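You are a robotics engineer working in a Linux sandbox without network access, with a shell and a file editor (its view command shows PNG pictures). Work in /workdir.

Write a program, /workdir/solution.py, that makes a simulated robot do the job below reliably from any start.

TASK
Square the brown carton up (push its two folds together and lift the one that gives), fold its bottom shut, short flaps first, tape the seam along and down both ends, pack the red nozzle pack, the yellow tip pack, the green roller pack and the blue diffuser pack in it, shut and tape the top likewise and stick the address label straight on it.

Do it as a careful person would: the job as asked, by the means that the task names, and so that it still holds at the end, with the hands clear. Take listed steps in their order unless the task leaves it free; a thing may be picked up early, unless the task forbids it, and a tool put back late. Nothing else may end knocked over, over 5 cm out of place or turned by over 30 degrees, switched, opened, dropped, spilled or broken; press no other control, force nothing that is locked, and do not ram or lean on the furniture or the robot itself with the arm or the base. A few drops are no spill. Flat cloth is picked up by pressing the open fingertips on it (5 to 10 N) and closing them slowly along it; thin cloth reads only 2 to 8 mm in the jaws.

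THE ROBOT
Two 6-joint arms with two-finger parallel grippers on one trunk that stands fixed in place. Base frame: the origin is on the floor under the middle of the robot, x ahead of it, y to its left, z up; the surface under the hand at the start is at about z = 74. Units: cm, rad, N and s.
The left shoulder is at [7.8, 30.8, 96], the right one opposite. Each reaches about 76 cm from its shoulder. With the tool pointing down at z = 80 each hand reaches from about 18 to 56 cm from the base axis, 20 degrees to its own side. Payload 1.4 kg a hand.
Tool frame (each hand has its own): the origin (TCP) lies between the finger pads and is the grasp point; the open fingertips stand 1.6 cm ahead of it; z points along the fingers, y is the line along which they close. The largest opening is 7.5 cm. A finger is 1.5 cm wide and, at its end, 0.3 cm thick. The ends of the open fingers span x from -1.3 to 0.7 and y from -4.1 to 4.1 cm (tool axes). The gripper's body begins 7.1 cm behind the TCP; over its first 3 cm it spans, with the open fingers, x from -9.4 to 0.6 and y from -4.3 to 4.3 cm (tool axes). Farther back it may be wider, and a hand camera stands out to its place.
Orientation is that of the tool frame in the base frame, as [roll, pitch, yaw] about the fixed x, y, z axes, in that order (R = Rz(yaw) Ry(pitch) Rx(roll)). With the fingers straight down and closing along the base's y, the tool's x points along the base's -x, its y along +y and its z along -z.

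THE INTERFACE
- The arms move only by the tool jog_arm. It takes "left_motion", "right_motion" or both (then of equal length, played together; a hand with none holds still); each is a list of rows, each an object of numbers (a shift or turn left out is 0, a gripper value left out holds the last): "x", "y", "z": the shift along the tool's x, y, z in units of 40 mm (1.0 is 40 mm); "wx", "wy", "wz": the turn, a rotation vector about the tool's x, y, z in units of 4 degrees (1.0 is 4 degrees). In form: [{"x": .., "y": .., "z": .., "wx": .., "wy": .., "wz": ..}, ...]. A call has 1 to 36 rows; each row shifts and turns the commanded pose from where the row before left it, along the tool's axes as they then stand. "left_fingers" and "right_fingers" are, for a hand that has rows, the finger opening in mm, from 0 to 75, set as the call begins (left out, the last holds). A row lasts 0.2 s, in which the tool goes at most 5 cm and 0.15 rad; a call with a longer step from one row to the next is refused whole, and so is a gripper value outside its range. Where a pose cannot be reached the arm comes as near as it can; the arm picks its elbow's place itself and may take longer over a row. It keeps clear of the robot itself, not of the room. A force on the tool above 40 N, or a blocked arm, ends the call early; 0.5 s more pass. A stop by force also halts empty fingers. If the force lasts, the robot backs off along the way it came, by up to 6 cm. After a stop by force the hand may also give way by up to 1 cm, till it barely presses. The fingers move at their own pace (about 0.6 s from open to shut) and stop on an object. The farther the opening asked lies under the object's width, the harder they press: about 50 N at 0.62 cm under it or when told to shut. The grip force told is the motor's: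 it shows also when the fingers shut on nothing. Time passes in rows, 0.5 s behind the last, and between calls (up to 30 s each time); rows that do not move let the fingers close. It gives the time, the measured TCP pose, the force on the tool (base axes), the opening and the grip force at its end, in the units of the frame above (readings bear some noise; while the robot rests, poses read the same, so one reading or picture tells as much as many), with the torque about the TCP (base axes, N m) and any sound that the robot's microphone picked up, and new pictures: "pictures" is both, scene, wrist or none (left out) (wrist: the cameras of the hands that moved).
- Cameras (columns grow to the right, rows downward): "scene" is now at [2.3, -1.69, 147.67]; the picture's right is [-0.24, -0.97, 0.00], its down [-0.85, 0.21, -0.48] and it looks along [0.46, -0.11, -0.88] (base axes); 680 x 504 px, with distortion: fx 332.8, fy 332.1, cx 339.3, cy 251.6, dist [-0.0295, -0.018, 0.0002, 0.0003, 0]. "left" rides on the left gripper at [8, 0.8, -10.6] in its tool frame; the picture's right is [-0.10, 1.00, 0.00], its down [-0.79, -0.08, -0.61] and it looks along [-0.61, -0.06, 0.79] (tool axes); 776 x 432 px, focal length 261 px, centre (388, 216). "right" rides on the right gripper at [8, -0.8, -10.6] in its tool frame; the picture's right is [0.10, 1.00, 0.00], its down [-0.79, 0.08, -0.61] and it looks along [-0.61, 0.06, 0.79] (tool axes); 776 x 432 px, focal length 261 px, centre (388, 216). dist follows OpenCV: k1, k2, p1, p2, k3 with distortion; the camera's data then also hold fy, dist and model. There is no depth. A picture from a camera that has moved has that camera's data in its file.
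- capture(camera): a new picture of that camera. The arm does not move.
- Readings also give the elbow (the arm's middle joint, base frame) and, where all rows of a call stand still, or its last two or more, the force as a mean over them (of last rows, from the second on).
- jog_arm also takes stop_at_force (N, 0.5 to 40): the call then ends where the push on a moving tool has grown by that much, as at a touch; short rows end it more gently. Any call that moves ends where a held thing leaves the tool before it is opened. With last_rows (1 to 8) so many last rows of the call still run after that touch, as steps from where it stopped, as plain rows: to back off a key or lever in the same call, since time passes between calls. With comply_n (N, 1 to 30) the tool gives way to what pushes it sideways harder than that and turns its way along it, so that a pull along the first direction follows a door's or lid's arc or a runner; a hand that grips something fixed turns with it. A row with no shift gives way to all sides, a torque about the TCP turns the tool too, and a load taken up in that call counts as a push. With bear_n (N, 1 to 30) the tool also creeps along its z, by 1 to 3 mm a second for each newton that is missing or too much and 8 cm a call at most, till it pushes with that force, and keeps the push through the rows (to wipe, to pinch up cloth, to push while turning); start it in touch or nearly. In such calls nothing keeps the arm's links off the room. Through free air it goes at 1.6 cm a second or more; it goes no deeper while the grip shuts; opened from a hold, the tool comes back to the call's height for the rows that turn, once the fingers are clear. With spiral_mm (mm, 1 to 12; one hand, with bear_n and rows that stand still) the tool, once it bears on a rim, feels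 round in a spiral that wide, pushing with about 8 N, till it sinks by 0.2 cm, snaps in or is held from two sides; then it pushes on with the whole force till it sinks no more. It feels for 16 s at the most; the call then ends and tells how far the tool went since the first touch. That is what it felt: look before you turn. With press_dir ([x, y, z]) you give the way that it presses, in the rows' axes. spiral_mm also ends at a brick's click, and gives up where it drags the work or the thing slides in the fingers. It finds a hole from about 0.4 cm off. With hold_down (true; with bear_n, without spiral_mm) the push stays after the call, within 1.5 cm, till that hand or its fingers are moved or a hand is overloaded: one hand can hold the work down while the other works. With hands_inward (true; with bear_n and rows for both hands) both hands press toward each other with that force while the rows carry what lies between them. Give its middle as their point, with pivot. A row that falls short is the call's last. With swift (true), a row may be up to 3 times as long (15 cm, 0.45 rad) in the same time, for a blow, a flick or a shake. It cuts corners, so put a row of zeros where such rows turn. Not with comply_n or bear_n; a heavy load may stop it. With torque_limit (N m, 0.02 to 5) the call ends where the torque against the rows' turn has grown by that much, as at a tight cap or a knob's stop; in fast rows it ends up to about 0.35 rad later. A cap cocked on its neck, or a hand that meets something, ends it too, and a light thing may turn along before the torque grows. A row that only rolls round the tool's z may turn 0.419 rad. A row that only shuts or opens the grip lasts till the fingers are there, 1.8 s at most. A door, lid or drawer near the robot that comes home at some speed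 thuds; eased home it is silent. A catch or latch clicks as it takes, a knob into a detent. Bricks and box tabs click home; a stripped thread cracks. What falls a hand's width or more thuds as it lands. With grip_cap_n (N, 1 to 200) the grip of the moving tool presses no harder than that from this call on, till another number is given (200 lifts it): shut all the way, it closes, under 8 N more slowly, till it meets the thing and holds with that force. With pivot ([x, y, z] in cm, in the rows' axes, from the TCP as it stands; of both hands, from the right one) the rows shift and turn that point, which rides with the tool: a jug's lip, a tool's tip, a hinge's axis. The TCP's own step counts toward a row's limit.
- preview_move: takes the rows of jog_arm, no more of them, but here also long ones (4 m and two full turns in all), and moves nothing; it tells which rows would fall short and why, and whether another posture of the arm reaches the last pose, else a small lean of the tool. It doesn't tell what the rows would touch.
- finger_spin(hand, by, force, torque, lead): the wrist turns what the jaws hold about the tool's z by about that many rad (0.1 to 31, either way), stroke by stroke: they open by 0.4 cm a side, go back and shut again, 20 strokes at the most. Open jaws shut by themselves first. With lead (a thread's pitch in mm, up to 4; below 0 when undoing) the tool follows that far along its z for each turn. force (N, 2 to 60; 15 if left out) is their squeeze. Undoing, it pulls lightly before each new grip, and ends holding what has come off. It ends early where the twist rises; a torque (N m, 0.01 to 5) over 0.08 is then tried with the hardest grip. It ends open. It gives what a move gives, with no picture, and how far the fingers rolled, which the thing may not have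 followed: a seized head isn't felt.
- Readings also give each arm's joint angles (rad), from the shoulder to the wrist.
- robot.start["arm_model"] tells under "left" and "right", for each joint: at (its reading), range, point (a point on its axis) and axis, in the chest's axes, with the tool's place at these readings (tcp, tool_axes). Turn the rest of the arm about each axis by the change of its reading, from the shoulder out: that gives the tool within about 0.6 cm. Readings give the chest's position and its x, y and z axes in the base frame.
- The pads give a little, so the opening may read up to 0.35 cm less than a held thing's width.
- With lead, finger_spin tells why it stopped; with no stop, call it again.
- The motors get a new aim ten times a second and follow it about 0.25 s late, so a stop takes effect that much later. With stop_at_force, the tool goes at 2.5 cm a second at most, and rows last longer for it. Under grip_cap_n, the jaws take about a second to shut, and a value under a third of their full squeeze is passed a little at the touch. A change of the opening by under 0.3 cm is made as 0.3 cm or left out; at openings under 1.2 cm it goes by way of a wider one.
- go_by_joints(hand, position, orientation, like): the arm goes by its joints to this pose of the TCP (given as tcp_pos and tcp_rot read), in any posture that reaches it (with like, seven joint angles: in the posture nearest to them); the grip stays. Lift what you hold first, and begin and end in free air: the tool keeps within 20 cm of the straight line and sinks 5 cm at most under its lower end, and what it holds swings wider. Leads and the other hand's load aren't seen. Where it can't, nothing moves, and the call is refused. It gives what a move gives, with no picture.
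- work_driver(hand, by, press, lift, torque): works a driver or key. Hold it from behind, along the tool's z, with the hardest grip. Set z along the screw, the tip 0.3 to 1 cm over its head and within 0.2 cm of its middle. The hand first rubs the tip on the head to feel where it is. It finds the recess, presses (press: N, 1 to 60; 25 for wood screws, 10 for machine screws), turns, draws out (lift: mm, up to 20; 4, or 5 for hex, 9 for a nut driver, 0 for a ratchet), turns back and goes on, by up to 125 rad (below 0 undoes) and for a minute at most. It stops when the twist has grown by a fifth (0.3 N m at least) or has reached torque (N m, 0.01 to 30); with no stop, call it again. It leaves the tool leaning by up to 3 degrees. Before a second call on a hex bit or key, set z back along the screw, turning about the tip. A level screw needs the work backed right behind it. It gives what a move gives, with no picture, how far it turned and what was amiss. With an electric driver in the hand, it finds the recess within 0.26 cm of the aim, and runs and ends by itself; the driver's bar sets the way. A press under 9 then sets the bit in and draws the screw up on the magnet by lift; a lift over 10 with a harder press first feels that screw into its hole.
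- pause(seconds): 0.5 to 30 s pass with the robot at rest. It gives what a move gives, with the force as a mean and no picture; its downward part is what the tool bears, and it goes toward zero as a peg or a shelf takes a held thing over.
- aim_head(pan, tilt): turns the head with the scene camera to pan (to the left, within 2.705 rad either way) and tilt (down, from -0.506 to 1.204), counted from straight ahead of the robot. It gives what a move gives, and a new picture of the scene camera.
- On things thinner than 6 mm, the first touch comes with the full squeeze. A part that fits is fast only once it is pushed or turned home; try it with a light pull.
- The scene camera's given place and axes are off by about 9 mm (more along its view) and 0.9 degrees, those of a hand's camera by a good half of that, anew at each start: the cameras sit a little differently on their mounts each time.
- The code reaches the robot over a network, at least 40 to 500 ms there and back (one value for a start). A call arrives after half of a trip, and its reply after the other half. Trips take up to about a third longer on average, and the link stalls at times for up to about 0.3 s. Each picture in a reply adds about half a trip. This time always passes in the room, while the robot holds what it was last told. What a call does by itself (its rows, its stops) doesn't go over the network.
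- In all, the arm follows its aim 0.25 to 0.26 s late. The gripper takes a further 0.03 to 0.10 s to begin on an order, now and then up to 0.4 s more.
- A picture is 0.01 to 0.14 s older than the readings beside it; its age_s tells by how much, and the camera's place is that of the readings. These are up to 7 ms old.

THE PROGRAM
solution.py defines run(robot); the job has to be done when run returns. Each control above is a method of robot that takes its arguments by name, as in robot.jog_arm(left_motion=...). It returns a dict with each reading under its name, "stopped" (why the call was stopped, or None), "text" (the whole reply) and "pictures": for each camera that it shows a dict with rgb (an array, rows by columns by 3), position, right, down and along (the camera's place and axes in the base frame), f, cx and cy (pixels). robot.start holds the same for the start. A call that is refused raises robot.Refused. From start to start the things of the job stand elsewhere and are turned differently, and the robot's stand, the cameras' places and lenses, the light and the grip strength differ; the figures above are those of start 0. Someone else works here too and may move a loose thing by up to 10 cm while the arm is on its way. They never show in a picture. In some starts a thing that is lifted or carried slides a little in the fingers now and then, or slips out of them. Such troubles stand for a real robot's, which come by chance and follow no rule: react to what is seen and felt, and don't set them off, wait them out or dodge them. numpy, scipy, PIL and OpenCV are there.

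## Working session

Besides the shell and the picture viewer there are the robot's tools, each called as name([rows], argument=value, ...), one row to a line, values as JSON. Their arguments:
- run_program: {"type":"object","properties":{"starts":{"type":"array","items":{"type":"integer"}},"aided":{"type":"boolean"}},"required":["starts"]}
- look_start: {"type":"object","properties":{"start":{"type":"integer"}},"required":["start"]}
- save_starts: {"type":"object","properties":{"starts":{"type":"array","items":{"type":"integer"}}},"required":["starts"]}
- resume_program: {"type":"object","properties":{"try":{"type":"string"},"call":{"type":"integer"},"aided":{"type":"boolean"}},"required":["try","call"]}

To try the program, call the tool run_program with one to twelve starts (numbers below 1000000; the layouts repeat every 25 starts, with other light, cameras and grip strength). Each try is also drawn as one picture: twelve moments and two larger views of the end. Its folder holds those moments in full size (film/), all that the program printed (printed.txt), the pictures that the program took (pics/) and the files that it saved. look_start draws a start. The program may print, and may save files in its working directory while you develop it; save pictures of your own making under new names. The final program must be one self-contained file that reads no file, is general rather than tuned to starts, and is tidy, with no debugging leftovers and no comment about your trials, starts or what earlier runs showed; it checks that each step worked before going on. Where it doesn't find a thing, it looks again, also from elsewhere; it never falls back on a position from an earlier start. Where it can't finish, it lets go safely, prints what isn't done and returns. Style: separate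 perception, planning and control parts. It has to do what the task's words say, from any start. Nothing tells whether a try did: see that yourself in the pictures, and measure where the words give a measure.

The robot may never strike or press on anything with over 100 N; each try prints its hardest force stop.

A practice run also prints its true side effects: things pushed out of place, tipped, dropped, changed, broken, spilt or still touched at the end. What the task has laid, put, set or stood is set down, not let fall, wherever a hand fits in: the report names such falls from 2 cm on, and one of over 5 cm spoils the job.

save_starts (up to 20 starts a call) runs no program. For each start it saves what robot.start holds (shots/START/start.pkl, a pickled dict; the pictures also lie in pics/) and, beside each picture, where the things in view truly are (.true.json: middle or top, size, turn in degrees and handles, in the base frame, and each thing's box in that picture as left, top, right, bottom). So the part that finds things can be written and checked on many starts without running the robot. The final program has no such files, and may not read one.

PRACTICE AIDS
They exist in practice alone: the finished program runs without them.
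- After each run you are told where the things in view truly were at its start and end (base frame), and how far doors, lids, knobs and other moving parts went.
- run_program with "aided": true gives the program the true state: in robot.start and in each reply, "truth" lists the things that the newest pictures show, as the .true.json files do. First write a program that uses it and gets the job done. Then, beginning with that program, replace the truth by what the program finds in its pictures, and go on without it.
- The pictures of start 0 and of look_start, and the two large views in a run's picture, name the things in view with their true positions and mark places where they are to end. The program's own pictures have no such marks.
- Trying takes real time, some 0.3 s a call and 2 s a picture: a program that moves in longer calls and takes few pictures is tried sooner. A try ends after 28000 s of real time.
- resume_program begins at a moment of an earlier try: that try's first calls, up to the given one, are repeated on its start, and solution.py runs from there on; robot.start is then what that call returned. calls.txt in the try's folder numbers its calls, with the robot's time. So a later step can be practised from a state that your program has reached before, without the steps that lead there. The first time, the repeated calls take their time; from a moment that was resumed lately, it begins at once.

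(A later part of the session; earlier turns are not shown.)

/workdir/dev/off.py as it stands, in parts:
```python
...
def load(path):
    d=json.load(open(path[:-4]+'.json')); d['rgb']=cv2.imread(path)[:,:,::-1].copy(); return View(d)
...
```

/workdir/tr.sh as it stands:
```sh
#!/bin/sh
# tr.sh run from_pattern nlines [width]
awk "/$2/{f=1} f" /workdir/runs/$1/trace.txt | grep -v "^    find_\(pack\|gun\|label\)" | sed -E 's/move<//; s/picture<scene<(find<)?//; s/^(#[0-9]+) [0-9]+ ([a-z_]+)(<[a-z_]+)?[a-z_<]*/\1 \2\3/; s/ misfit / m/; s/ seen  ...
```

```bash
cd /workdir; wc -l src/*; grep -n "def \|^class " src/e_job.py src/c_poses.py src/c_planning.py
```

```text
   306 src/a_geometry.py
   455 src/b_perception.py
   132 src/c_planning.py
   532 src/c_poses.py
   164 src/d_control.py
   733 src/e_job.py
  2322 total
src/e_job.py:3:class Roller:
src/e_job.py:6:    def __init__(self, arms, box):
src/e_job.py:10:    def gun(self):
src/e_job.py:15:    def place(self):
src/e_job.py:18:    def correct(self, offset):
src/e_job.py:22:    def go(self, along, height, lean, force=(0.0, 0.0), learn=(0.6, 0.0, 0.0)):
src/e_job.py:28:class Job:
src/e_job.py:31:    def __init__(self, robot):
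src/e_job.py:40:    def park(self, *sides):
src/e_job.py:43:    def look_round(self):
src/e_job.py:55:    def see_things(self):
src/e_job.py:64:    def see_carton(self, form=None, near=None):
src/e_job.py:73:    def approach(self, goals, fingers=None):
src/e_job.py:83:    def free_hands(self, tries=3):
src/e_job.py:105:    def attempt(self, step, *arguments, tries=4):
src/e_job.py:119:    def drag(self, frames, presses, force):
src/e_job.py:124:        def hands(frame, before, offsets):
src/e_job.py:136:    def see_pack_below(self, side, name):
src/e_job.py:143:    def take_pack(self, side, name, pick):
src/e_job.py:165:    def put_pack(self, place):
src/e_job.py:174:    def clear_away(self, needed):
src/e_job.py:179:        def in_the_way(name):
src/e_job.py:184:        def moves(names):
src/e_job.py:209:    def pull_pack(self, name, frames, presses):
src/e_job.py:225:    def square_up(self):
src/e_job.py:236:    def make_room(self, bother):
src/e_job.py:250:    def see_tube(self):
src/e_job.py:256:    def open_out(self):
src/e_job.py:261:        def hands(gap, left_height, right_height):
src/e_job.py:265:        def tips():
src/e_job.py:268:        def apart():
src/e_job.py:287:    def bend_again(self):
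src/e_job.py:295:    def bend_over(self, carton, braced, giving, start):
src/e_job.py:297:        def hands(angle, radius=SHORT_WALL, effort=1.0):
src/e_job.py:311:    def carry_tube(self, way):
src/e_job.py:326:    def true_up(self):
src/e_job.py:331:        def hands(frame, *state):
src/e_job.py:339:    def squeeze_along(self, frames, holds, easing=()):
src/e_job.py:343:        def hands(frame, gap, effort=0.0):
src/e_job.py:354:    def shift_box(self, goal, distance=2.0, angle=6.0):
src/e_job.py:365:    def roll_box(self, plan, roll, form, face, behind=0.0):
src/e_job.py:384:    def roll_squeezed(self, grip, ahead, *outcome):
src/e_job.py:388:        def plan():
src/e_job.py:395:    def stand_bottom_up(self):
src/e_job.py:400:    def lay_over(self):
src/e_job.py:403:    def stand_upright(self):
src/e_job.py:408:    def taping_place(self, top):
src/e_job.py:411:    def fold(self, top):
src/e_job.py:415:    def fold_pair(self, pair, top):
src/e_job.py:429:    def lead_flaps(self, pair, top, bracing):
src/e_job.py:435:        def hands(angles, efforts=0.0, back=0.0):
src/e_job.py:439:        def felt():
src/e_job.py:463:    def see_gun(self):
src/e_job.py:467:    def reach_for_gun(self, over, opening):
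src/e_job.py:476:    def tow_gun(self, frames, tow):
src/e_job.py:493:    def take_gun(self):
src/e_job.py:508:    def put_gun(self):
src/e_job.py:518:    def lift_left_hand(self):
src/e_job.py:521:    def see_shut_box(self, top):
src/e_job.py:529:    def tape(self, top):
src/e_job.py:554:    def hold_flaps(self, top):
src/e_job.py:564:    def tape_first_end(self, roller, top):
src/e_job.py:582:    def tape_seam(self, roller, top):
src/e_job.py:587:        def roll(*steps):
src/e_job.py:617:    def tape_second_end(self, roller, top):
src/e_job.py:634:    def return_gun(self):
src/e_job.py:647:    def pack(self, name):
src/e_job.py:661:    def lower_pack(self, way):
src/e_job.py:672:    def stick_label(self):
src/e_job.py:705:    def steps(self):
src/e_job.py:722:def run(robot):
src/c_poses.py:10:def press_pose(side, frame, press, height=0.0, force=None):
src/c_poses.py:16:def plan_press(side, frames, points, blocks, table, touched=()):
src/c_poses.py:18:    def rate(press):
src/c_poses.py:29:def plan_pull(pack, blocks, table):
src/c_poses.py:43:def sweep(start, goal, count=5):
src/c_poses.py:47:def plan_drag(start, goal, blocks, table):
src/c_poses.py:64:def bracing_pose(carton, point, angle=0.0, force=np.zeros(3)):
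src/c_poses.py:71:def fork_pose(carton, point, force=np.zeros(3)):
src/c_poses.py:76:def fold_arc(angle, radius=SHORT_WALL):
src/c_poses.py:81:def plan_squaring_place(carton, station, blocks, table, bother):
src/c_poses.py:83:    def rate(frame):
src/c_poses.py:93:    def cost(frame):
src/c_poses.py:109:def tube_frame(place, roll):
src/c_poses.py:115:def nip_pose(frame, nip, bend=0.0, lift=None, back=0.0):
src/c_poses.py:122:def plan_standing_up(start, end, blocks):
src/c_poses.py:130:    def way(nip):
src/c_poses.py:136:    def rate(nip):
src/c_poses.py:150:def cup_pose(side, box, gap=0.0, force=0.0):
src/c_poses.py:165:def squeeze_pose(side, frame, hold, gap=0.0, force=0.0):
src/c_poses.py:173:def plan_holds(frames, holds, carton, blocks, least=0.0):
src/c_poses.py:175:    def rate(side, hold):
src/c_poses.py:186:def plan_shift(box, goal, form, blocks):
src/c_poses.py:197:def plan_roll(start, end, ahead, carton, blocks):
src/c_poses.py:201:    def edge(angle):
src/c_poses.py:204:    def landed(angle):
src/c_poses.py:224:def flap_axes(flap, angle):
src/c_poses.py:230:def folding_pose(box, top, flap, angle, effort=0.0, back=0.0, bracing=False):
src/c_poses.py:240:def flap_angle(box, top, flap, tip):
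src/c_poses.py:246:def folding_fitness(box, top, pair, blocks):
src/c_poses.py:251:def straddle_pose(box, height, force=0.0):
src/c_poses.py:270:def pick_pose(pack, pick, height=0.0):
src/c_poses.py:275:def picks_of(pack, overhang, skews=(0,)):
src/c_poses.py:282:def pick_fitness(side, pack, pick, blocks):
src/c_poses.py:286:def plan_pick(name, pack, blocks, least=0.0):
src/c_poses.py:293:def plan_set_aside(side, name, pack, blocks, needed, table, standing, margin):
src/c_poses.py:295:    def rate(option):
src/c_poses.py:312:def packing_way(box, slot):
src/c_poses.py:314:    def at(across, along, height, lean, pitch):
src/c_poses.py:321:def plan_station(blocks, table):
src/c_poses.py:323:    def rate(box):
src/c_poses.py:333:def room_needed(station):
src/c_poses.py:351:def gun_grasp_pose(gun, height=0.0):
src/c_poses.py:355:def carrying(pose):
src/c_poses.py:360:def gun_fitness(gun, blocks):
src/c_poses.py:370:def towing_pose(gun, tow, height=0.0):
src/c_poses.py:374:def turned_about(frame, point, angle):
src/c_poses.py:379:def gun_sweep(start, goal):
src/c_poses.py:385:def plan_tow(gun, places, suits, cost, blocks, table):
src/c_poses.py:387:    def reached(frame, tow):
src/c_poses.py:395:    def tow_to(place):
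src/c_poses.py:399:    def rate(place):
src/c_poses.py:412:def plan_tow_ready(gun, blocks, table):
src/c_poses.py:420:def plan_tow_home(gun, home, blocks, table):
src/c_poses.py:426:def taping_pose(box, at, lean, roller=GUN_ROLLER, force=None):
src/c_poses.py:438:def taping_course(box, top):
src/c_poses.py:445:def plan_hold_down(box, top, blocks):
src/c_poses.py:450:    def rate(pose):
src/c_poses.py:458:def plan_taping_place(station, top, blocks, table):
src/c_poses.py:462:    def rate(box):
src/c_poses.py:484:def label_pose(label, pinch, along, height=0.0):
src/c_poses.py:490:def laying_pose(box, pinch, back, height, turn=0.0):
src/c_poses.py:496:def plan_label(label, box, blocks, table):
src/c_poses.py:498:    def rate(option):
src/c_poses.py:511:    def holdable(*place):
src/c_poses.py:522:def plan_dab(box, blocks):
src/c_poses.py:524:    def pose(axes, across, along, height, force=0.0):
src/c_poses.py:528:    def rate(axes):
src/c_planning.py:13:def other(side):
src/c_planning.py:17:def together(steps):
src/c_planning.py:23:def hand_balls(side, opening):
src/c_planning.py:36:def arm_balls(side, pose, hand):
src/c_planning.py:45:def ball_clearance(a, b):
src/c_planning.py:50:def fitness(side, poses, hand, blocks, touched=()):
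src/c_planning.py:60:def best_of(options, rate, cost=lambda option: 0.0):
src/c_planning.py:72:def joint_line(a, b):
src/c_planning.py:77:def plan_travel(side, start, goal, hand, blocks, other_arm, keep):
src/c_planning.py:81:    def room(pose):
src/c_planning.py:89:    def free(a, b):
src/c_planning.py:125:def in_step(ways, hands):
```

```bash
cd /workdir; sed -n 148,266p src/c_poses.py; sed -n 336,462p src/e_job.py
```

```text
def cup_pose(side, box, gap=0.0, force=0.0):
    """The open jaws round the flaps at one of the two corners of the standing tube that tend to be sharp."""
    inward = box.R @ DIAGONAL * -INWARD[side]
    point = box.p - inward * (CUPPED + gap) + UP * (BOTTOM_UP + 3.0)
    return bearing(side, placing(point, box.R @ CUP_AXES[side]), (point, inward * force))


# --- Squeezing the box between two fingertips; a frame then stands for the point between them ---

Hold = namedtuple("Hold", "pitch lean")
LEVEL_HOLDS = tuple(Hold(pitch, lean) for pitch in range(-30, 100, 10) for lean in (24, 30, 40, 50, 60))
ROLLING_HOLDS = tuple(Hold(pitch, lean) for pitch in range(50, 95, 5) for lean in (35, 45, 55))
LIGHT_SQUEEZE, FIRM_SQUEEZE, STAND_OFF = 5.5, 8.0, 2.8


def squeeze_pose(side, frame, hold, gap=0.0, force=0.0):
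    forward, inward = rot_y(-hold.pitch), INWARD[side] * LEFT
    R = tool_axes(forward @ -UP * cos(hold.lean) + inward * sin(hold.lean), forward @ -AHEAD)
    point = frame.p - frame.R @ inward * (HALF_LENGTH + gap)
    pose = placing(point, frame.R @ R, finger_edge(INWARD[side]))
    return bearing(side, pose, (point, frame.R @ inward * force + 0.5 * UP)) if force else pose


def plan_holds(frames, holds, carton, blocks, least=0.0):
    """For both hands, a hold that lasts through the frames; None if there is none."""
    def rate(side, hold):
        hand = hand_balls(side, 0.0)
        poses = [squeeze_pose(side, frame, hold) for frame in frames[1::2]] + [squeeze_pose(side, frames[k], hold, STAND_OFF) for k in (0, -1)]
        commands = [squeeze_pose(side, frame, hold, 0.0, FIRM_SQUEEZE) for frame in frames[::2]]
        return min(reach_margin(side, *commands), 0.03 + fitness(side, [squeeze_pose(side, frames[0], hold)], hand, [], [carton]),
                   fitness(side, poses, hand, [*blocks, *ROBOT_BLOCKS])) - least

    chosen = {side: best_of(holds, functools.partial(rate, side), lambda hold: 0.0006 * abs(hold.lean - 43)) for side in SIDES}
    return chosen if all(chosen.values()) else None


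def plan_shift(box, goal, form, blocks):
    """Where the box can be slid and turned to, the goal or part of the way, with the frames and holds for it; or None."""
    for part, (aside, least) in itertools.product((1.0, 0.6, 0.35), ((0.0, 0.04), (-4.5, 0.04), (0.0, 0.0), (-4.5, 0.0))):
        place = between(box, goal, part)
        frames = [Pose(spot(frame, aside, 0, form.firm), frame.R) for frame in sweep(box, place)]
        holds = plan_holds(frames, LEVEL_HOLDS, form.solid(box), blocks, least)
        if holds:
            return place, frames, holds
    return None


def plan_roll(start, end, ahead, carton, blocks):
    """Frames and holds that roll the box forward onto the face that lies ahead of the grip; None if none do."""
    high = start.p[2] - TABLE

    def edge(angle):
        return rot_y(angle) @ vec(ahead, 0, -high)

    def landed(angle):
        return Pose(spot(end, -high, 0, 0) - end.R @ edge(angle), end.R)

    for turn in (90, 85, 80, 75, 70):
        frames = [start]
        for t in np.linspace(0, 1, 7):
            p, R = between(start, landed(turn), t)
            frames.append(Pose(vec(*p[:2], TABLE + 1.5 - edge(turn * t)[2]), R @ rot_y(turn * t)))
        frames += [Pose(landed(angle).p - UP * sink, end.R @ rot_y(turn)) for angle, sink in ((turn, 0), (45 + turn / 2, 0.3), (90, 0.3))]
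        holds = plan_holds(frames, ROLLING_HOLDS, carton, blocks, 0.03)
        if holds:
            return frames, holds
    return None


# --- The flaps ---

FLAP_STAND_OFF = 5.2


def flap_axes(flap, angle):
    """The fingers' sloping backs start the flap by its edge. They so press the box on the table, where it neither slides nor shears."""
    pitch = np.interp(angle, (0, 15, 35, 60, 90, 130), (9, 14, 21, 34, 38, 24))
    return pointing(pitch, azimuth_of(-flap.out), -INWARD[flap.side] * np.interp(angle, (30, 70), flap.leans))


def folding_pose(box, top, flap, angle, effort=0.0, back=0.0, bracing=False):
    """The fingertip on a flap that stands at an angle, or that far back from it; a bracing one lies on the wall below."""
    radius = np.interp(angle, (45, 90, 130), (5.9, min(flap.half - 2.4, 5.9), 6.2))
    inward, high = (-1.2, -2.0) if bracing else (radius * sin(angle), radius * cos(angle))
    tip = spot(box, *flap.out * (flap.half - inward + back) + UP * (top + flap.rise + high + 0.25 * back))
    way = np.interp(angle, (35, 75, 90, 140), (28, 66, 88, 140))
    force = -flap.force * (min(effort, 1.5) * cos(way) * box.R @ flap.out + effort * sin(way) * UP * (not bracing))
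    return bearing(flap.side, placing(tip, box.R @ flap_axes(flap, 60 if bracing else angle)), (tip, force))


def flap_angle(box, top, flap, tip):
    """The angle of a flap on which a fingertip lies; zero if that has slid down to the hinge."""
    inward, high = flap.half - (tip - box.p) @ box.R @ flap.out, tip[2] - TABLE - top - flap.rise
    return math.degrees(math.atan2(inward, high)) if math.hypot(inward, high) > 3.0 else 0.0


def folding_fitness(box, top, pair, blocks):
    return min(fitness(flap.side, [folding_pose(box, top, flap, *step) for step in ((0, 0, FLAP_STAND_OFF), (18, 1), (60, 1.5), (flap.most, 1.5))],
                       hand_balls(flap.side, 0.0), blocks) for flap in pair)


def straddle_pose(box, height, force=0.0):
    """The open left hand with one fingertip on each long flap."""
    point = spot(box, 0, 3.0, height)
    return bearing("left", placing(point, box.R @ pointing(40, -90)), (point, -UP * force))


# --- The packs ---

# Where a pack goes in the box: the hand's place across and along, its lean and pitch, and how far off its middle the pack is held.
Slot = namedtuple("Slot", "across along lean pitch overhang")
SLOTS = {"red": Slot(-2.7, -1.8, -7, 12, 2.4), "yellow": Slot(3.6, -6.0, 12, 34, -1.2),
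         "green": Slot(-2.9, -6.2, -7, 34, -0.6), "blue": Slot(4.0, -1.8, 12, 12, 2.0)}
GRIP_HEIGHT, BOX_FLOOR, HOVER = 2.4, 0.7, 5.0

# How a pack is taken: the hand's azimuth as seen from the pack, its pitch, how far off its middle the pack is held, and
# by how much the jaws turn the pack as they shut.
        self.arms.move(together([hands(frames[-1], 1.0), hands(frames[-1], CUP_STAND_OFF)]), step=1.2)
        self.see_carton(near=frames[-1])

    def squeeze_along(self, frames, holds, easing=()):
        """Leads the box through frames between two fingertips; through the last frames the squeeze eases by factors."""
        arms = self.arms

        def hands(frame, gap, effort=0.0):
            return {side: squeeze_pose(side, frame, holds[side], gap, self.squeeze * effort) for side in SIDES}

        self.approach(hands(frames[0], STAND_OFF))
        arms.move(together([hands(frames[0], 0.0), hands(frames[0], 0.0, 1.0)]), step=1.1)
        left, right = (arms.point(side, finger_edge(INWARD[side])) for side in SIDES)
        gap = float(np.clip((left - right) @ frames[0].R @ LEFT / 2 - HALF_LENGTH, -1.0, 1.0))
        efforts = [1.0] * (len(frames) - len(easing)) + list(easing)
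        arms.move(together([hands(frame, gap, effort) for frame, effort in zip(frames, efforts)]), step=1.1, turn=3.3)
        arms.move(together([hands(frames[-1], gap), hands(frames[-1], STAND_OFF)]), step=1.2)

    def shift_box(self, goal, distance=2.0, angle=6.0):
        bench = self.bench
        for _ in range(4):
            if alike(bench.carton, goal, distance, angle):
                return
            beyond = Pose(goal.p, between(bench.carton, goal, 1.06).R)
            place, *way = expect(plan_shift(bench.carton, beyond, bench.form, bench.blocks("carton")), "the box cannot be shifted")
            self.squeeze_along(*way)
            self.see_carton(near=place)
        expect(alike(bench.carton, goal, 2 * distance, 2 * angle), "the box does not come to its place")

    def roll_box(self, plan, roll, form, face, behind=0.0):
        """Rolls the box forward by a plan into a form that shows a face on top; its middle ends that far behind the station."""
        bench = self.bench
        way = plan() if alike(bench.carton, self.station, 16.0, 25.0) else None
        if not way:
            self.shift_box(self.station)
            way = expect(plan(), "the box cannot be rolled")
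        before = bench.form, bench.carton
        try:
            roll(way)
        except Trouble:
            self.free_hands()
        try:
            angles = self.see_carton(form, shifted(self.station, -AHEAD * behind))
            expect(top_face(self.eyes.scene(), bench.solid()) == face and min(angles, default=0) > -22.0, "the box has not rolled")
        except Trouble:
            bench.form, bench.carton = before
            raise

    def roll_squeezed(self, grip, ahead, *outcome):
        """Rolls the box between two fingertips that hold it at grip (x, z), onto the face that lies that far ahead of them."""
        bench = self.bench

        def plan():
            start = Pose(spot(bench.carton, grip[0], 0, grip[1]), bench.carton.R)
            return plan_roll(start, self.station, ahead, bench.solid(), bench.blocks("carton"))

        self.squeeze = FIRM_SQUEEZE
        self.roll_box(plan, lambda way: self.squeeze_along(*way, easing=(0.7, 0.45, 0.2)), *outcome)

    def stand_bottom_up(self):
        bench = self.bench
        self.square_up()
        self.roll_box(lambda: plan_standing_up(bench.carton, self.station, bench.blocks("carton")), self.carry_tube, standing_form(BOTTOM_UP), "open")

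    def lay_over(self):
        self.roll_squeezed((0.0, 11.5), HALF_WIDTH, LYING, "plain", 11.5 - BOTTOM_UP / 2)

    def stand_upright(self):
        self.roll_squeezed((11.5 - BOTTOM_UP / 2, HALF_WIDTH), BOTTOM_UP - 11.5, standing_form(UPRIGHT), "open")

    # --- The flaps ---

    def taping_place(self, top):
        return expect(plan_taping_place(self.station, top, self.bench.fixtures(), self.bench.table), "there is no room to tape in")

    def fold(self, top):
        self.attempt(self.fold_pair, SHORT_FLAPS, top)
        self.attempt(self.fold_pair, LONG_FLAPS, top)

    def fold_pair(self, pair, top):
        """Folds two opposite flaps at once; where one of them stays behind, the other hand braces the box for it."""
        bracing = ()
        for _ in range(4):
            if pair is LONG_FLAPS:
                self.shift_box(self.taping_place(top))
            else:
                self.true_up() if top == BOTTOM_UP else self.shift_box(self.station, 4.0, 12.0)
            folded = self.lead_flaps(pair, top, bracing)
            if len(folded) == len(pair):
                return
            bracing = () if bracing else folded
        raise Trouble("the flaps do not stay down")

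    def lead_flaps(self, pair, top, bracing):
        """Leads a fingertip along the arc of each flap, a little ahead of the angle that is felt and the harder the more the
        flap lags, and holds it there till the crease has set. Returns the hands whose flaps are folded."""
        arms, box = self.arms, self.bench.carton
        folding, most = np.array([flap.side not in bracing for flap in pair]), pair[0].most

        def hands(angles, efforts=0.0, back=0.0):
            angles, efforts = (np.where(folding, values, np.broadcast_to(values, 2)[::-1]) for values in (angles, efforts))
            return {flap.side: folding_pose(box, top, flap, angle, effort, back, flap.side in bracing) for flap, angle, effort in zip(pair, angles, efforts)}

        def felt():
            return np.where(folding, [flap_angle(box, top, flap, arms.point(flap.side)) for flap in pair], most)

        self.approach(hands(0, back=FLAP_STAND_OFF))
        angles, efforts, across = np.full(2, 15.0), np.ones(2), box.R @ pair[0].out
        arms.move(together([hands(0, back=3.0), hands(0, 0.6), hands(angles, efforts)]), step=0.9)
        box = shifted(box, across * np.mean([(arms.point(side) - spot(pose, *TIP)) @ across for side, pose in hands(angles).items()]))
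        for _ in range(14):
            efforts = np.clip(efforts * np.where(felt() < angles - 11.0, 1.25, 0.8), 1.0, 3.2)
            angles = np.minimum(np.clip(felt(), 8.0, felt().min() + 25.0) + 21.0, most)
            arms.move(hands(angles, efforts), step=0.8)
            if felt().min() > most - 20.0:
                arms.settle(hands(most)) if most > 90 else arms.move(hands(most, 1.5))
                arms.pause(15.0 if most > 90 else 6.0)
                break
        reached = felt()
        away = [hands(np.minimum(reached, angle)) for angle in np.arange(most - 18.0, 25.0, -20.0)]
        arms.move(together(away + [hands(np.minimum(reached, 15.0), back=FLAP_STAND_OFF)]), step=1.6, turn=5.0)
        done = len(SHORT_FLAPS if pair is SHORT_FLAPS else FLAPS)
        seen = self.see_carton(standing_form(top, done) if reached.min() > most - 20.0 else None)[done - 2:]
        return [flap.side for flap, angle, rest in zip(pair, reached, seen) if flap.side not in bracing and angle > most - 20.0 and rest > 0.55 * flap.rest]

    # --- The tape ---
```

```bash
cd /workdir; for s in 2 12 7; do echo ==== $s; ./tr.sh 102_start$s "STEP 3" 70 190 | grep -v "settle\|travel" | awk '/attempt fold_pair/{n++} n>=2' | head -24; done
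```

```text
==== 2
--- attempt fold_pair at call 104
#107 see_carton PIC
    find_carton  [42.8 -4.2 -8.3 92.  91.3 -3.5  0.9] m0.01 s0.97
#108 squeeze_along<shift_box L[44.2 7.7 87.3] F[4 4 -2] R[39.6 -15.6 87. ] F[1 -4 -2] | C=[34.8 -2.5 86.7],-98,t90
#109 squeeze_along<shift_box L[33.9 -1.6 87.7] F[-6 7 1] R[54.8 -14.7 87.8] F[2 -3 2] | C=[40.3 -13.3 86.6],-33,t90
#110 squeeze_along<shift_box L[30.3 -0.1 87. ] F[1 -1 0] R[56.7 -15.9 86.6] F[-7 3 2]
#111 see_carton PIC
    find_carton  [44.8 -6.9 57.7 90.1 90.5 -4.   2. ] m0.01 s0.93
#114 see_carton PIC
    find_carton  [44.9 -6.9 58.  90.  92.  -4.3 -0. ] m0.01 s0.94
#115 lead_flaps<fold_pair L[46.4 -1.8 98.3] F[2 4 2] R[41.5 -12.2 98.7] F[-1 -3 4] | C=[40.3 -13.3 86.6],-28,t90 | bB=29 | fB=24
#116 lead_flaps<fold_pair L[46.6 -1.8 97. ] F[4 6 6] R[41.8 -11.6 96.7] F[1 -2 5] | C=[40. -13.8 86.6],-28,t90 | fB=45 | fT=4
#117 lead_flaps<fold_pair L[46.3 -2.5 96.8] F[3 8 8] R[41.8 -11.5 94.9] F[-3 -4 6] | C=[39.7 -14.5 86.6],-28,t90 | fB=67 | bT=-3 | fT=9
#118 lead_flaps<fold_pair L[45.8 -3.5 96.3] F[1 8 11] R[41.6 -11.8 93.1] F[-2 -2 12] | C=[39.2 -15.3 86.4],-28,t89 | fB=90 | rB=91 | fT=15
#119 lead_flaps<fold_pair L[45.9 -3.5 96. ] F[1 8 12] R[41.6 -11.9 93. ] F[-4 -4 12] | bB=37
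#120 lead_flaps<fold_pair L[45.4 -4. 95.2] F[-1 6 12] R[41.6 -11.9 93. ] F[-4 -4 13] | bB=56
#121 lead_flaps<fold_pair L[45.7 -3.9 95. ] F[-5 8 15] R[41.6 -11.9 93. ] F[-3 -2 12]
#122 lead_flaps<fold_pair L[45.6 -3.9 94.9] F[-4 8 15] R[41.6 -11.8 93. ] F[-4 -3 12]
#123 lead_flaps<fold_pair L[45.5 -3.9 94.7] F[-3 7 18] R[41.6 -11.8 93.1] F[-3 -4 12]
#124 lead_flaps<fold_pair L[46.9 -3.7 96.2] F[1 2 3] R[42.1 -11.8 93.8] F[0 -1 2] STOPPED stopped in row 5 (left hand): the arm was blocked | C=[39.6 -15.1 86.6],-31,t90 | fB=84 | bB=45 | fT
#125 anchor<lead_flaps | bB=42
#126 anchor<lead_flaps | fB=80
TROUBLE a move was stopped: stopped in row 5 (left hand): the arm was blocked @ send < <genexpr>
#127 free_hands<fold L[47.5 -3.3 96.5] F[-1 2 0] R[42.3 -11.7 94.6] F[-2 -1 2] | fB=75 | bT=-0
==== 12
--- attempt fold_pair at call 86
#89 see_carton PIC
    find_carton  [43.9 -4.5 -2.1 90.2 90.3  0.8 -1.3] m0.02 s0.96
#90 squeeze_along<shift_box L[44.6 7.6 87.3] F[0 5 -1] R[42.4 -16.3 87.1] F[-1 -5 0]
#91 squeeze_along<shift_box L[37.2 0.4 87.5] F[-7 4 1] R[56.3 -13.3 86.8] F[1 -3 -2] | C=[42.8 -13.7 86.7],-34,t83
#92 squeeze_along<shift_box L[34.2 2.5 87. ] F[1 -1 0] R[59. -15.2 86.5] F[-11 1 0] | C=[42.7 -13.5 86.6],-34,t90
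#93 see_carton PIC
    find_carton  [47.2 -6.9 56.8 92.2 93.9 -0.3 -0.4] m0.01 s0.96
#97 see_carton PIC
    find_carton  [47.2 -6.9 57.1 90.1 90.3 -0.3  0.7] m0.01 s0.94
#98 lead_flaps<fold_pair L[50. -0.4 98.5] F[5 5 5] R[43.7 -12.5 99.3] F[1 -3 8] | fB=20 | bB=17
#99 lead_flaps<fold_pair L[50. -0.7 98.3] F[0 10 4] R[43.9 -12.2 99.1] F[-7 -9 5]
#100 lead_flaps<fold_pair L[50. -1.1 98.2] F[2 10 5] R[43.9 -12.4 98. ] F[-2 -8 8] | fB=24 | bB=21
#101 lead_flaps<fold_pair L[49.7 -1.6 97.4] F[5 7 4] R[43.7 -12.4 97.4] F[-5 -9 6] | bB=28
#102 lead_flaps<fold_pair L[43.4 -5. 92.7] F[2 -1 1] R[47.2 -7.6 97.6] F[0 -2 1] SHORT | C=[46.1 -7.4 86.6],6,t90 | fB=9 | bB=25 | th=88
#103 anchor<lead_flaps
#104 anchor<lead_flaps
#105 lead_flaps<fold_pair L[45.7 -2.4 89.6] F[-6 0 12] R[43.5 -9.9 90.5] F[1 0 0] | C=[46. -5.3 86.6],-1,t90 | fB=5 | lB=84 | bB=35
#106 lead_flaps<fold_pair L[45.9 -2.4 89.6] F[-5 0 11] R[41.8 -11.5 88.3] F[2 1 1]
#107 pause<lead_flaps
#108 lead_flaps<fold_pair L[52.7 3.6 99.4] F[-2 0 -2] R[40.8 -16.4 100.1] F[3 1 1] | C=[46.4 -6. 86.6],0,t90 | bB=26
#109 see_carton PIC
    find_carton  [43.7  5.5 -0.1 96.  90.7  8.5 53. ] m0.03 s0.86
#112 see_carton PIC
==== 7
--- attempt fold_pair at call 99
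#102 see_carton PIC
    find_carton  [41.3 -5.  -2.1 89.9 90.  -1.  -1.9] m0.02 s0.96
#103 squeeze_along<shift_box L[41.7 7.1 87.3] F[0 6 1] R[39.6 -16.8 87.2] F[-1 -6 1]
#104 squeeze_along<shift_box L[33.6 -2.2 87.6] F[-6 4 -1] R[54.1 -14.4 87.5] F[-2 -1 1] | C=[40.1 -14.9 86.6],-29,t90 | th=88
#105 squeeze_along<shift_box L[30.6 -0.5 86.9] F[1 1 1] R[56.5 -15.7 87. ] F[-6 1 1]
#106 see_carton PIC
    find_carton  [44.4 -8.2 61.6 93.3 94.1 -1.6  1.2] m0.01 s0.93
#110 see_carton PIC
    find_carton  [44.7 -8.5 62.1 89.5 90.9 -2.6  0.8] m0.02 s0.93
#111 lead_flaps<fold_pair L[45.9 -3.2 98. ] F[6 2 3] R[41.5 -13.8 98.8] F[1 -2 5] | bB=31 | fB=25 | bT=2 | fT=-0
#112 lead_flaps<fold_pair L[45.2 -4.9 96.3] F[3 5 3] R[42. -12.6 97.2] F[0 -3 4] | bB=54 | fB=45
#113 lead_flaps<fold_pair L[44.9 -5.5 94.1] F[0 3 4] R[42.4 -11.8 95.5] F[2 -2 8] | bB=78 | fB=64 | lB=89
#114 lead_flaps<fold_pair L[45.1 -5.3 92.8] F[-1 1 9] R[42.6 -11.7 93.6] F[-1 -1 6] | bB=90 | fB=88
#115 lead_flaps<fold_pair L[44.9 -5.4 92.6] F[-1 2 12] R[42.5 -11.8 93.3] F[1 -1 13]
#116 pause<lead_flaps
#117 lead_flaps<fold_pair L[48.8 1.9 99.1] F[1 0 -1] R[38.5 -19.3 100.1] F[0 0 -2] | bB=53 | fB=53
#118 see_carton PIC
    find_carton  [44.7 -8.6 63.9 88.5 88.1 57.9 51.3] m0.02 s0.93
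=== STEP 4 taping its bottom at call 118
--- attempt tape at call 118
#122 reach_for_gun<tow_gun PIC
#123 tow_gun<take_gun R[47.9 -67. 77.3] F[2 -2 2] g6.0
#124 grip<tow_gun R[47.9 -67. 77.2] F[-1 0 0] g2.2
```

```bash
cd /workdir; grep -n "Flap(\|SHORT_FLAPS =\|LONG_FLAPS =\|^FLAPS\|^TIP\|^HALF_\|^BOTTOM_UP\|^UPRIGHT" src/*.py | cut -c1-260; cat dev/wrap.py | head -90; for r in 102_start0 102_start2 102_start7 102_start12 099_start2 101_start5; do echo == $r; grep -o "[lr]B=[-0-9]*" runs/$r/trace.txt | tr '\n' ' '; echo; done
```

```text
src/a_geometry.py:95:TIP = vec(0.0, 0.0, 1.6)
src/a_geometry.py:259:HALF_WIDTH, HALF_LENGTH, FLAP = 7.85, 11.35, 7.5
src/a_geometry.py:260:HALF_TUBE = 12.55
src/a_geometry.py:262:BOTTOM_UP, UPRIGHT = 17.85, 10.45
src/a_geometry.py:269:SHORT_FLAPS = (Flap("left", (18, 0), LEFT, 11.15, -0.6, 7.4, 4.8, 137.0, 90.0), Flap("right", (18, 0), -LEFT, 11.15, -0.6, 7.4, 4.8, 137.0, 90.0))
src/a_geometry.py:270:LONG_FLAPS = (Flap("left", (45, 45), AHEAD, 7.7, -0.25, 11.0, 7.0, 90.0, 53.0), Flap("right", (2, 2), -AHEAD, 7.7, -0.25, 11.0, 7.0, 90.0, 53.0))
src/a_geometry.py:271:FLAPS = SHORT_FLAPS + LONG_FLAPS


# ---------------------------------------------------------------- development wrapper
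import re, pickle, sys, base64, traceback, time as _time
np.set_printoptions(precision=1, suppress=True, linewidth=200)
STOP_AFTER = None
RESUME = None
FORMS = {id(FLAT): ("FLAT",), id(LYING): ("LYING",)}
_KEEP = []
def _described(f):
    def g(*a):
        form = f(*a); _KEEP.append(form); FORMS[id(form)] = (f.__name__, a); return form
    return g
tube_form, standing_form, shut_form = _described(tube_form), _described(standing_form), _described(shut_form)
_trace = open("trace.txt", "w")
def note(*a):
    print(*a, file=_trace, flush=True)
def _chain():
    f, names = sys._getframe(2), []
    while f:
        n = f.f_code.co_name
        if n not in ("send", "<genexpr>", "<lambda>", "attempt", "run", "<module>", "call", "_attempt", "_w", "<listcomp>", "<dictcomp>") and "solution" in f.f_code.co_filename: names.append(n)
        f = f.f_back
    return "<".join(names[:4])
def _short(name):
    name = name.replace("brown carton", "C").replace("address ", "").replace("red tape ", "")
    if "flap" in name: w = name.split(); return w[1][0] + w[2][0].upper()
    if "left wall" in name: return "th"
    if "pack" in name: return name.split()[0]
    return name
class Proxy:
    def __init__(s, robot):
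        s.robot, s.start, s.Refused, s.n, s.T, s.log, s.pics, s.shown, s.cpu = robot, robot.start, robot.Refused, 0, {}, [], 0, {}, _time.process_time()
        s.arms = None; s.t = 0
    def __getattr__(s, name):
        def call(**k):
            cpu = _time.process_time() - s.cpu
            try: x = getattr(s.robot, name)(**k)
            except s.Refused as e:
                note("REFUSED", _chain(), e); raise
            s.cpu = _time.process_time()
            s.n += 1; s.t = x.get("time_s", s.t)
            line = "#%d %.0f %s%s" % (s.n, s.t, _chain(), " cpu%.0f" % cpu if cpu > 3 else "")
            if x.get("pictures"): s.pics += len(x["pictures"]); line += " PIC"
            for h in SIDES:
                if h + "_motion" in k:
                    line += " %s%s F%s g%.1f" % (h[0].upper(), np.array(x[h + "_tcp_pos"]), np.round(x[h + "_contact_force"]).astype(int), x[h + "_finger_gap"])
            if x.get("stopped"): line += " STOPPED " + str(x["stopped"])
            if "out of reach" in x.get("text", ""): line += " SHORT"
            if x.get("heard"): line += " HEARD " + str(x["heard"])
            for t in x.get("truth") or []:
                key = _short(t["name"]); s.T[key] = t
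                if "wall" in key or "inside" in key: continue
                v = np.array([t["now"] / 3.0]) if "now" in t else np.r_[np.array(t.get("centre", t.get("top"))) * 3, t.get("yaw", 0) / 2, t.get("tilt", 0) / 2]
                if key not in s.shown or np.abs(v - s.shown[key]).max() > 1:
                    s.shown[key] = v
                    line += " | %s=%s" % (key, "%.0f" % t["now"] if "now" in t else "%s,%.0f,t%.0f" % (np.array(t.get("centre", t.get("top"))), t.get("yaw", 0), t.get("tilt", 0)))
            note(re.sub(r"\[ +", "[", re.sub(r" +", " ", line)))
            s.log.append((s.n, name, _chain(), {k: v for k, v in x.items() if k != "pictures"}, s.arms and {h: tuple(a) for h, a in s.arms.aim.items()}))
            return x
        return call
def true_box(proxy):
    t = proxy.T["C"]; return np.array(t["centre"]), t["yaw"], t["tilt"]
def _frame(f): return "(%.1f,%.1f,%.0f)" % (f.p[0], f.p[1], yaw_of(f.R))
_expect = expect
def expect(c, t):
    if not c: note("TROUBLE", t, "@", sys._getframe(1).f_code.co_name, "<", sys._getframe(2).f_code.co_name)
    return _expect(c, t)
def _logged(name):
    f = globals()[name]
    def _w(*a, **k):
        r = f(*a, **k)
        note("   ", name, k.get("name", a[1] if len(a) > 1 and isinstance(a[1], str) else ""), "%s misfit %.2f seen %.2f" % (_frame(r.values) + str(r.values.size) if isinstance(r.values, Pack) else r.values, r.misfit, r.seen) if isinstance(r, Fit) else r)
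        return r
    globals()[name] = _w
for _n in ("find_carton", "find_flat_carton", "find_pack", "find_gun", "find_label", "find_pack_below", "find_roller", "taped_share", "find_stuck_label", "top_face", "find_roller_end", "shows_inside"):
    _logged(_n)
def _plain(x):
    if isinstance(x, Form): return ("@form", FORMS[id(x)])
    if isinstance(x, tuple) and hasattr(x, "_fields"): return ("@nt", type(x).__name__, [_plain(v) for v in x])
    if isinstance(x, np.ndarray): return ("@np", x.tolist(), x.shape)
    if isinstance(x, (list, tuple)): return ("@" + type(x).__name__, [_plain(v) for v in x])
    if isinstance(x, dict): return ("@dict", {k: _plain(v) for k, v in x.items()})
    if isinstance(x, np.generic): return x.item()
    return x
def _full(x):
    if not isinstance(x, tuple): return x
    if x[0] == "@form": return globals()[x[1][0]](*x[1][1]) if len(x[1]) > 1 else globals()[x[1][0]]
    if x[0] == "@nt": return globals()[x[1]](*[_full(v) for v in x[2]])
    if x[0] == "@np": return np.array(x[1], float).reshape(x[2])
== 102_start0
lB=0 rB=-0 lB=4 rB=22 lB=25 rB=40 lB=45 rB=58 lB=63 rB=81 lB=85 rB=108 lB=113 rB=136 lB=146 rB=150 lB=88 rB=92 
== 102_start2
lB=0 rB=-0 lB=3 lB=23 rB=22 lB=33 rB=42 lB=50 rB=63 rB=92 lB=65 rB=118 lB=95 lB=122 rB=139 lB=153 rB=150 rB=146 lB=93 rB=87 rB=91 
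== 102_start7
lB=0 rB=-0 lB=4 lB=25 rB=24 lB=45 rB=43 lB=65 rB=63 lB=98 rB=89 lB=128 rB=114 lB=154 rB=141 rB=146 lB=147 lB=144 lB=85 rB=89 lB=89 
== 102_start12
lB=0 rB=0 lB=7 lB=2 rB=25 lB=29 rB=42 lB=48 rB=60 lB=68 lB=96 rB=86 lB=123 rB=113 lB=147 rB=142 lB=143 rB=148 lB=139 lB=81 rB=90 lB=84 
== 099_start2
lB=-0 rB=-0 lB=22 rB=22 rB=42 lB=31 rB=55 lB=42 rB=60 lB=50 rB=64 lB=54 rB=67 lB=57 lB=139 rB=129 lB=156 rB=162 lB=161 rB=156 rB=153 lB=99 rB=94 rB=90 
== 101_start5
rB=0 lB=0 lB=5 lB=2 lB=25 rB=24 lB=43 rB=42 lB=62 rB=59 lB=86 rB=84 lB=113 rB=110 rB=139 lB=143 rB=145 lB=146 lB=89 rB=88 
```

```bash
cd /workdir; sed -n 225,306p src/a_geometry.py; sed -n 310,320p src/c_poses.py; python3 - <<'E'
import json,glob
f=sorted(glob.glob('shots/0/pics/*scene*.true.json'))[0]
for t in json.load(open(f)) if isinstance(json.load(open(f)),list) else json.load(open(f)).get('things',[]):
    if 'pack' in t['name']: print(t['name'],t.get('size'))
E
ls runs | tail -30 | tr '\n' ' '
```

```text
def clearance(balls, blocks):
    """The least distance between balls and blocks; below zero they overlap."""
    least = np.inf
    for centre, R, half in blocks:
        beyond = np.abs((balls[:, :3] - centre) @ R) - half
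        distance = np.linalg.norm(np.maximum(beyond, 0), axis=1) + np.minimum(beyond.max(axis=1), 0)
        least = min(least, (distance - balls[:, 3]).min())
    return least


def gap_between(solid, blocks):
    """The distance along the table between a block that stands on it and other blocks; below zero they overlap."""
    across = [np.linspace(-half, half, 2 + int(half)) for half in solid.half[:2]]
    points = [vec(*(solid.centre + solid.R @ vec(x, y, 0))[:2], TABLE, 0.0) for x, y in itertools.product(*across)]
    return clearance(np.array(points), [Block(centre, R, half + UP * 50.0) for centre, R, half in blocks])


def edge_distance(table, points):
    """How far the outermost of the points lies within the table's edges."""
    return float((table.half[:2] - np.abs((np.atleast_2d(points) - table.centre) @ table.R)[:, :2]).min())


def within(table, points, margin=0.0):
    return edge_distance(table, points) > margin


def alike(a, b, distance, angle):
    return norm(a.p - b.p) < distance and angle_between(a.R, b.R) < angle


# The carton: its frame lies under its middle, with y along the seam. While it is flat, the frame lies under the middle
# of the lower long wall, with the bottom flaps towards -x and the fold that gives on the -y side.
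HALF_WIDTH, HALF_LENGTH, FLAP = 7.85, 11.35, 7.5
HALF_TUBE = 12.55
FLAT_SIZE, FLAT_MIDDLE = (2 * HALF_TUBE, 37.0, 1.0), -7.5
BOTTOM_UP, UPRIGHT = 17.85, 10.45
FOLD_BRACED, FOLD_GIVING, SHORT_WALL = 11.0, -26.0, 15.0

# The upper flaps of the standing box, in the order of folding: the hand that folds it and that hand's sideways lean at the
# start and at the end, its outward direction, how far out and how far above the box's top its hinge lies, its half length,
# the force (N) that folds it, the angle it is folded to and the angle that it springs back to.
Flap = namedtuple("Flap", "side leans out half rise reach force most rest")
SHORT_FLAPS = (Flap("left", (18, 0), LEFT, 11.15, -0.6, 7.4, 4.8, 137.0, 90.0), Flap("right", (18, 0), -LEFT, 11.15, -0.6, 7.4, 4.8, 137.0, 90.0))
LONG_FLAPS = (Flap("left", (45, 45), AHEAD, 7.7, -0.25, 11.0, 7.0, 90.0, 53.0), Flap("right", (2, 2), -AHEAD, 7.7, -0.25, 11.0, 7.0, 90.0, 53.0))
FLAPS = SHORT_FLAPS + LONG_FLAPS

PACKS = {"red": (8.0, 5.4, 3.0), "yellow": (6.2, 4.2, 2.8), "green": (4.6, 4.6, 3.2), "blue": (7.2, 3.6, 3.0)}

# A pack on the table: the frame under its middle, and its length, width and height as it lies there.
Pack = namedtuple("Pack", "p R size")

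# The label's frame lies under its middle, with x towards the back of the feeder.
LABEL_LENGTH, LABEL_WIDTH, FEEDER_HEIGHT = 11.4, 7.6, 7.5

# The tape gun: x runs from the handle to the roller, z along the roll's axis; lying, its middle is at GUN_HEIGHT.
GUN_HEIGHT, TAPE_WIDTH = 2.9, 4.8
GUN_ROLL, ROLL_RADIUS = vec(3.75, 0.85, 0.0), 5.4
GUN_ROLLER, ROLLER_RADIUS = vec(14.15, -5.05, 0.0), 1.2
GUN_HANDLE = Block(vec(-8.7, -1.75, 0.0), np.eye(3), vec(6.3, 1.3, 1.1))


def flat_block(frame):
    return block_on(frame, FLAT_SIZE, y=FLAT_MIDDLE)


def box_block(frame, height):
    return block_on(frame, (2 * HALF_WIDTH, 2 * HALF_LENGTH, height))


def pack_block(pack):
    return block_on(pack, pack.size)


def feeder_block(label):
    return block_on(label, (11.8, 12.0, FEEDER_HEIGHT), x=2.6)


def gun_blocks(frame):
    return [block_on(frame, (12.6, 2.6, 4.0), -8.7, -1.75), block_on(frame, (10.8, 10.8, 5.6), 3.75, 0.85),
            block_on(frame, (8.0, 7.5, 5.8), 12.0, -2.7)]


def packing_way(box, slot):
    """The left hand's poses from above the open box down to a slot."""
    def at(across, along, height, lean, pitch):
        return Pose(spot(box, across, along, height), box.R @ rot_y(-lean) @ pointing(pitch, -90))
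    low = BOX_FLOOR + GRIP_HEIGHT
    return [at(0, -5.6, 22.0, 6, 38), at(0, -6.1, 11.5, 3, 36), at(slot.across, slot.along - 0.2, low + 3.5, slot.lean, slot.pitch),
            at(slot.across, slot.along, low, slot.lean, slot.pitch)]


red nozzle pack [8.0, 5.4, 3.0]
yellow tip pack [6.2, 4.2, 2.8]
green roller pack [4.6, 4.6, 3.2]
blue diffuser pack [7.2, 3.6, 3.0]
090_start3 090_start7 091_start0 091_start2 091_start5 091_start7 092_start0 093_start0 093_start2 093_start5 093_start7 094_start0 094_start2 094_start5 094_start7 095_start0 095_start2 095_start5 095_start7 096_start2 096_start5 097_start2 098_start2 099_start2 100_start2 101_start5 102_start0 102_start12 102_start2 102_start7 
```

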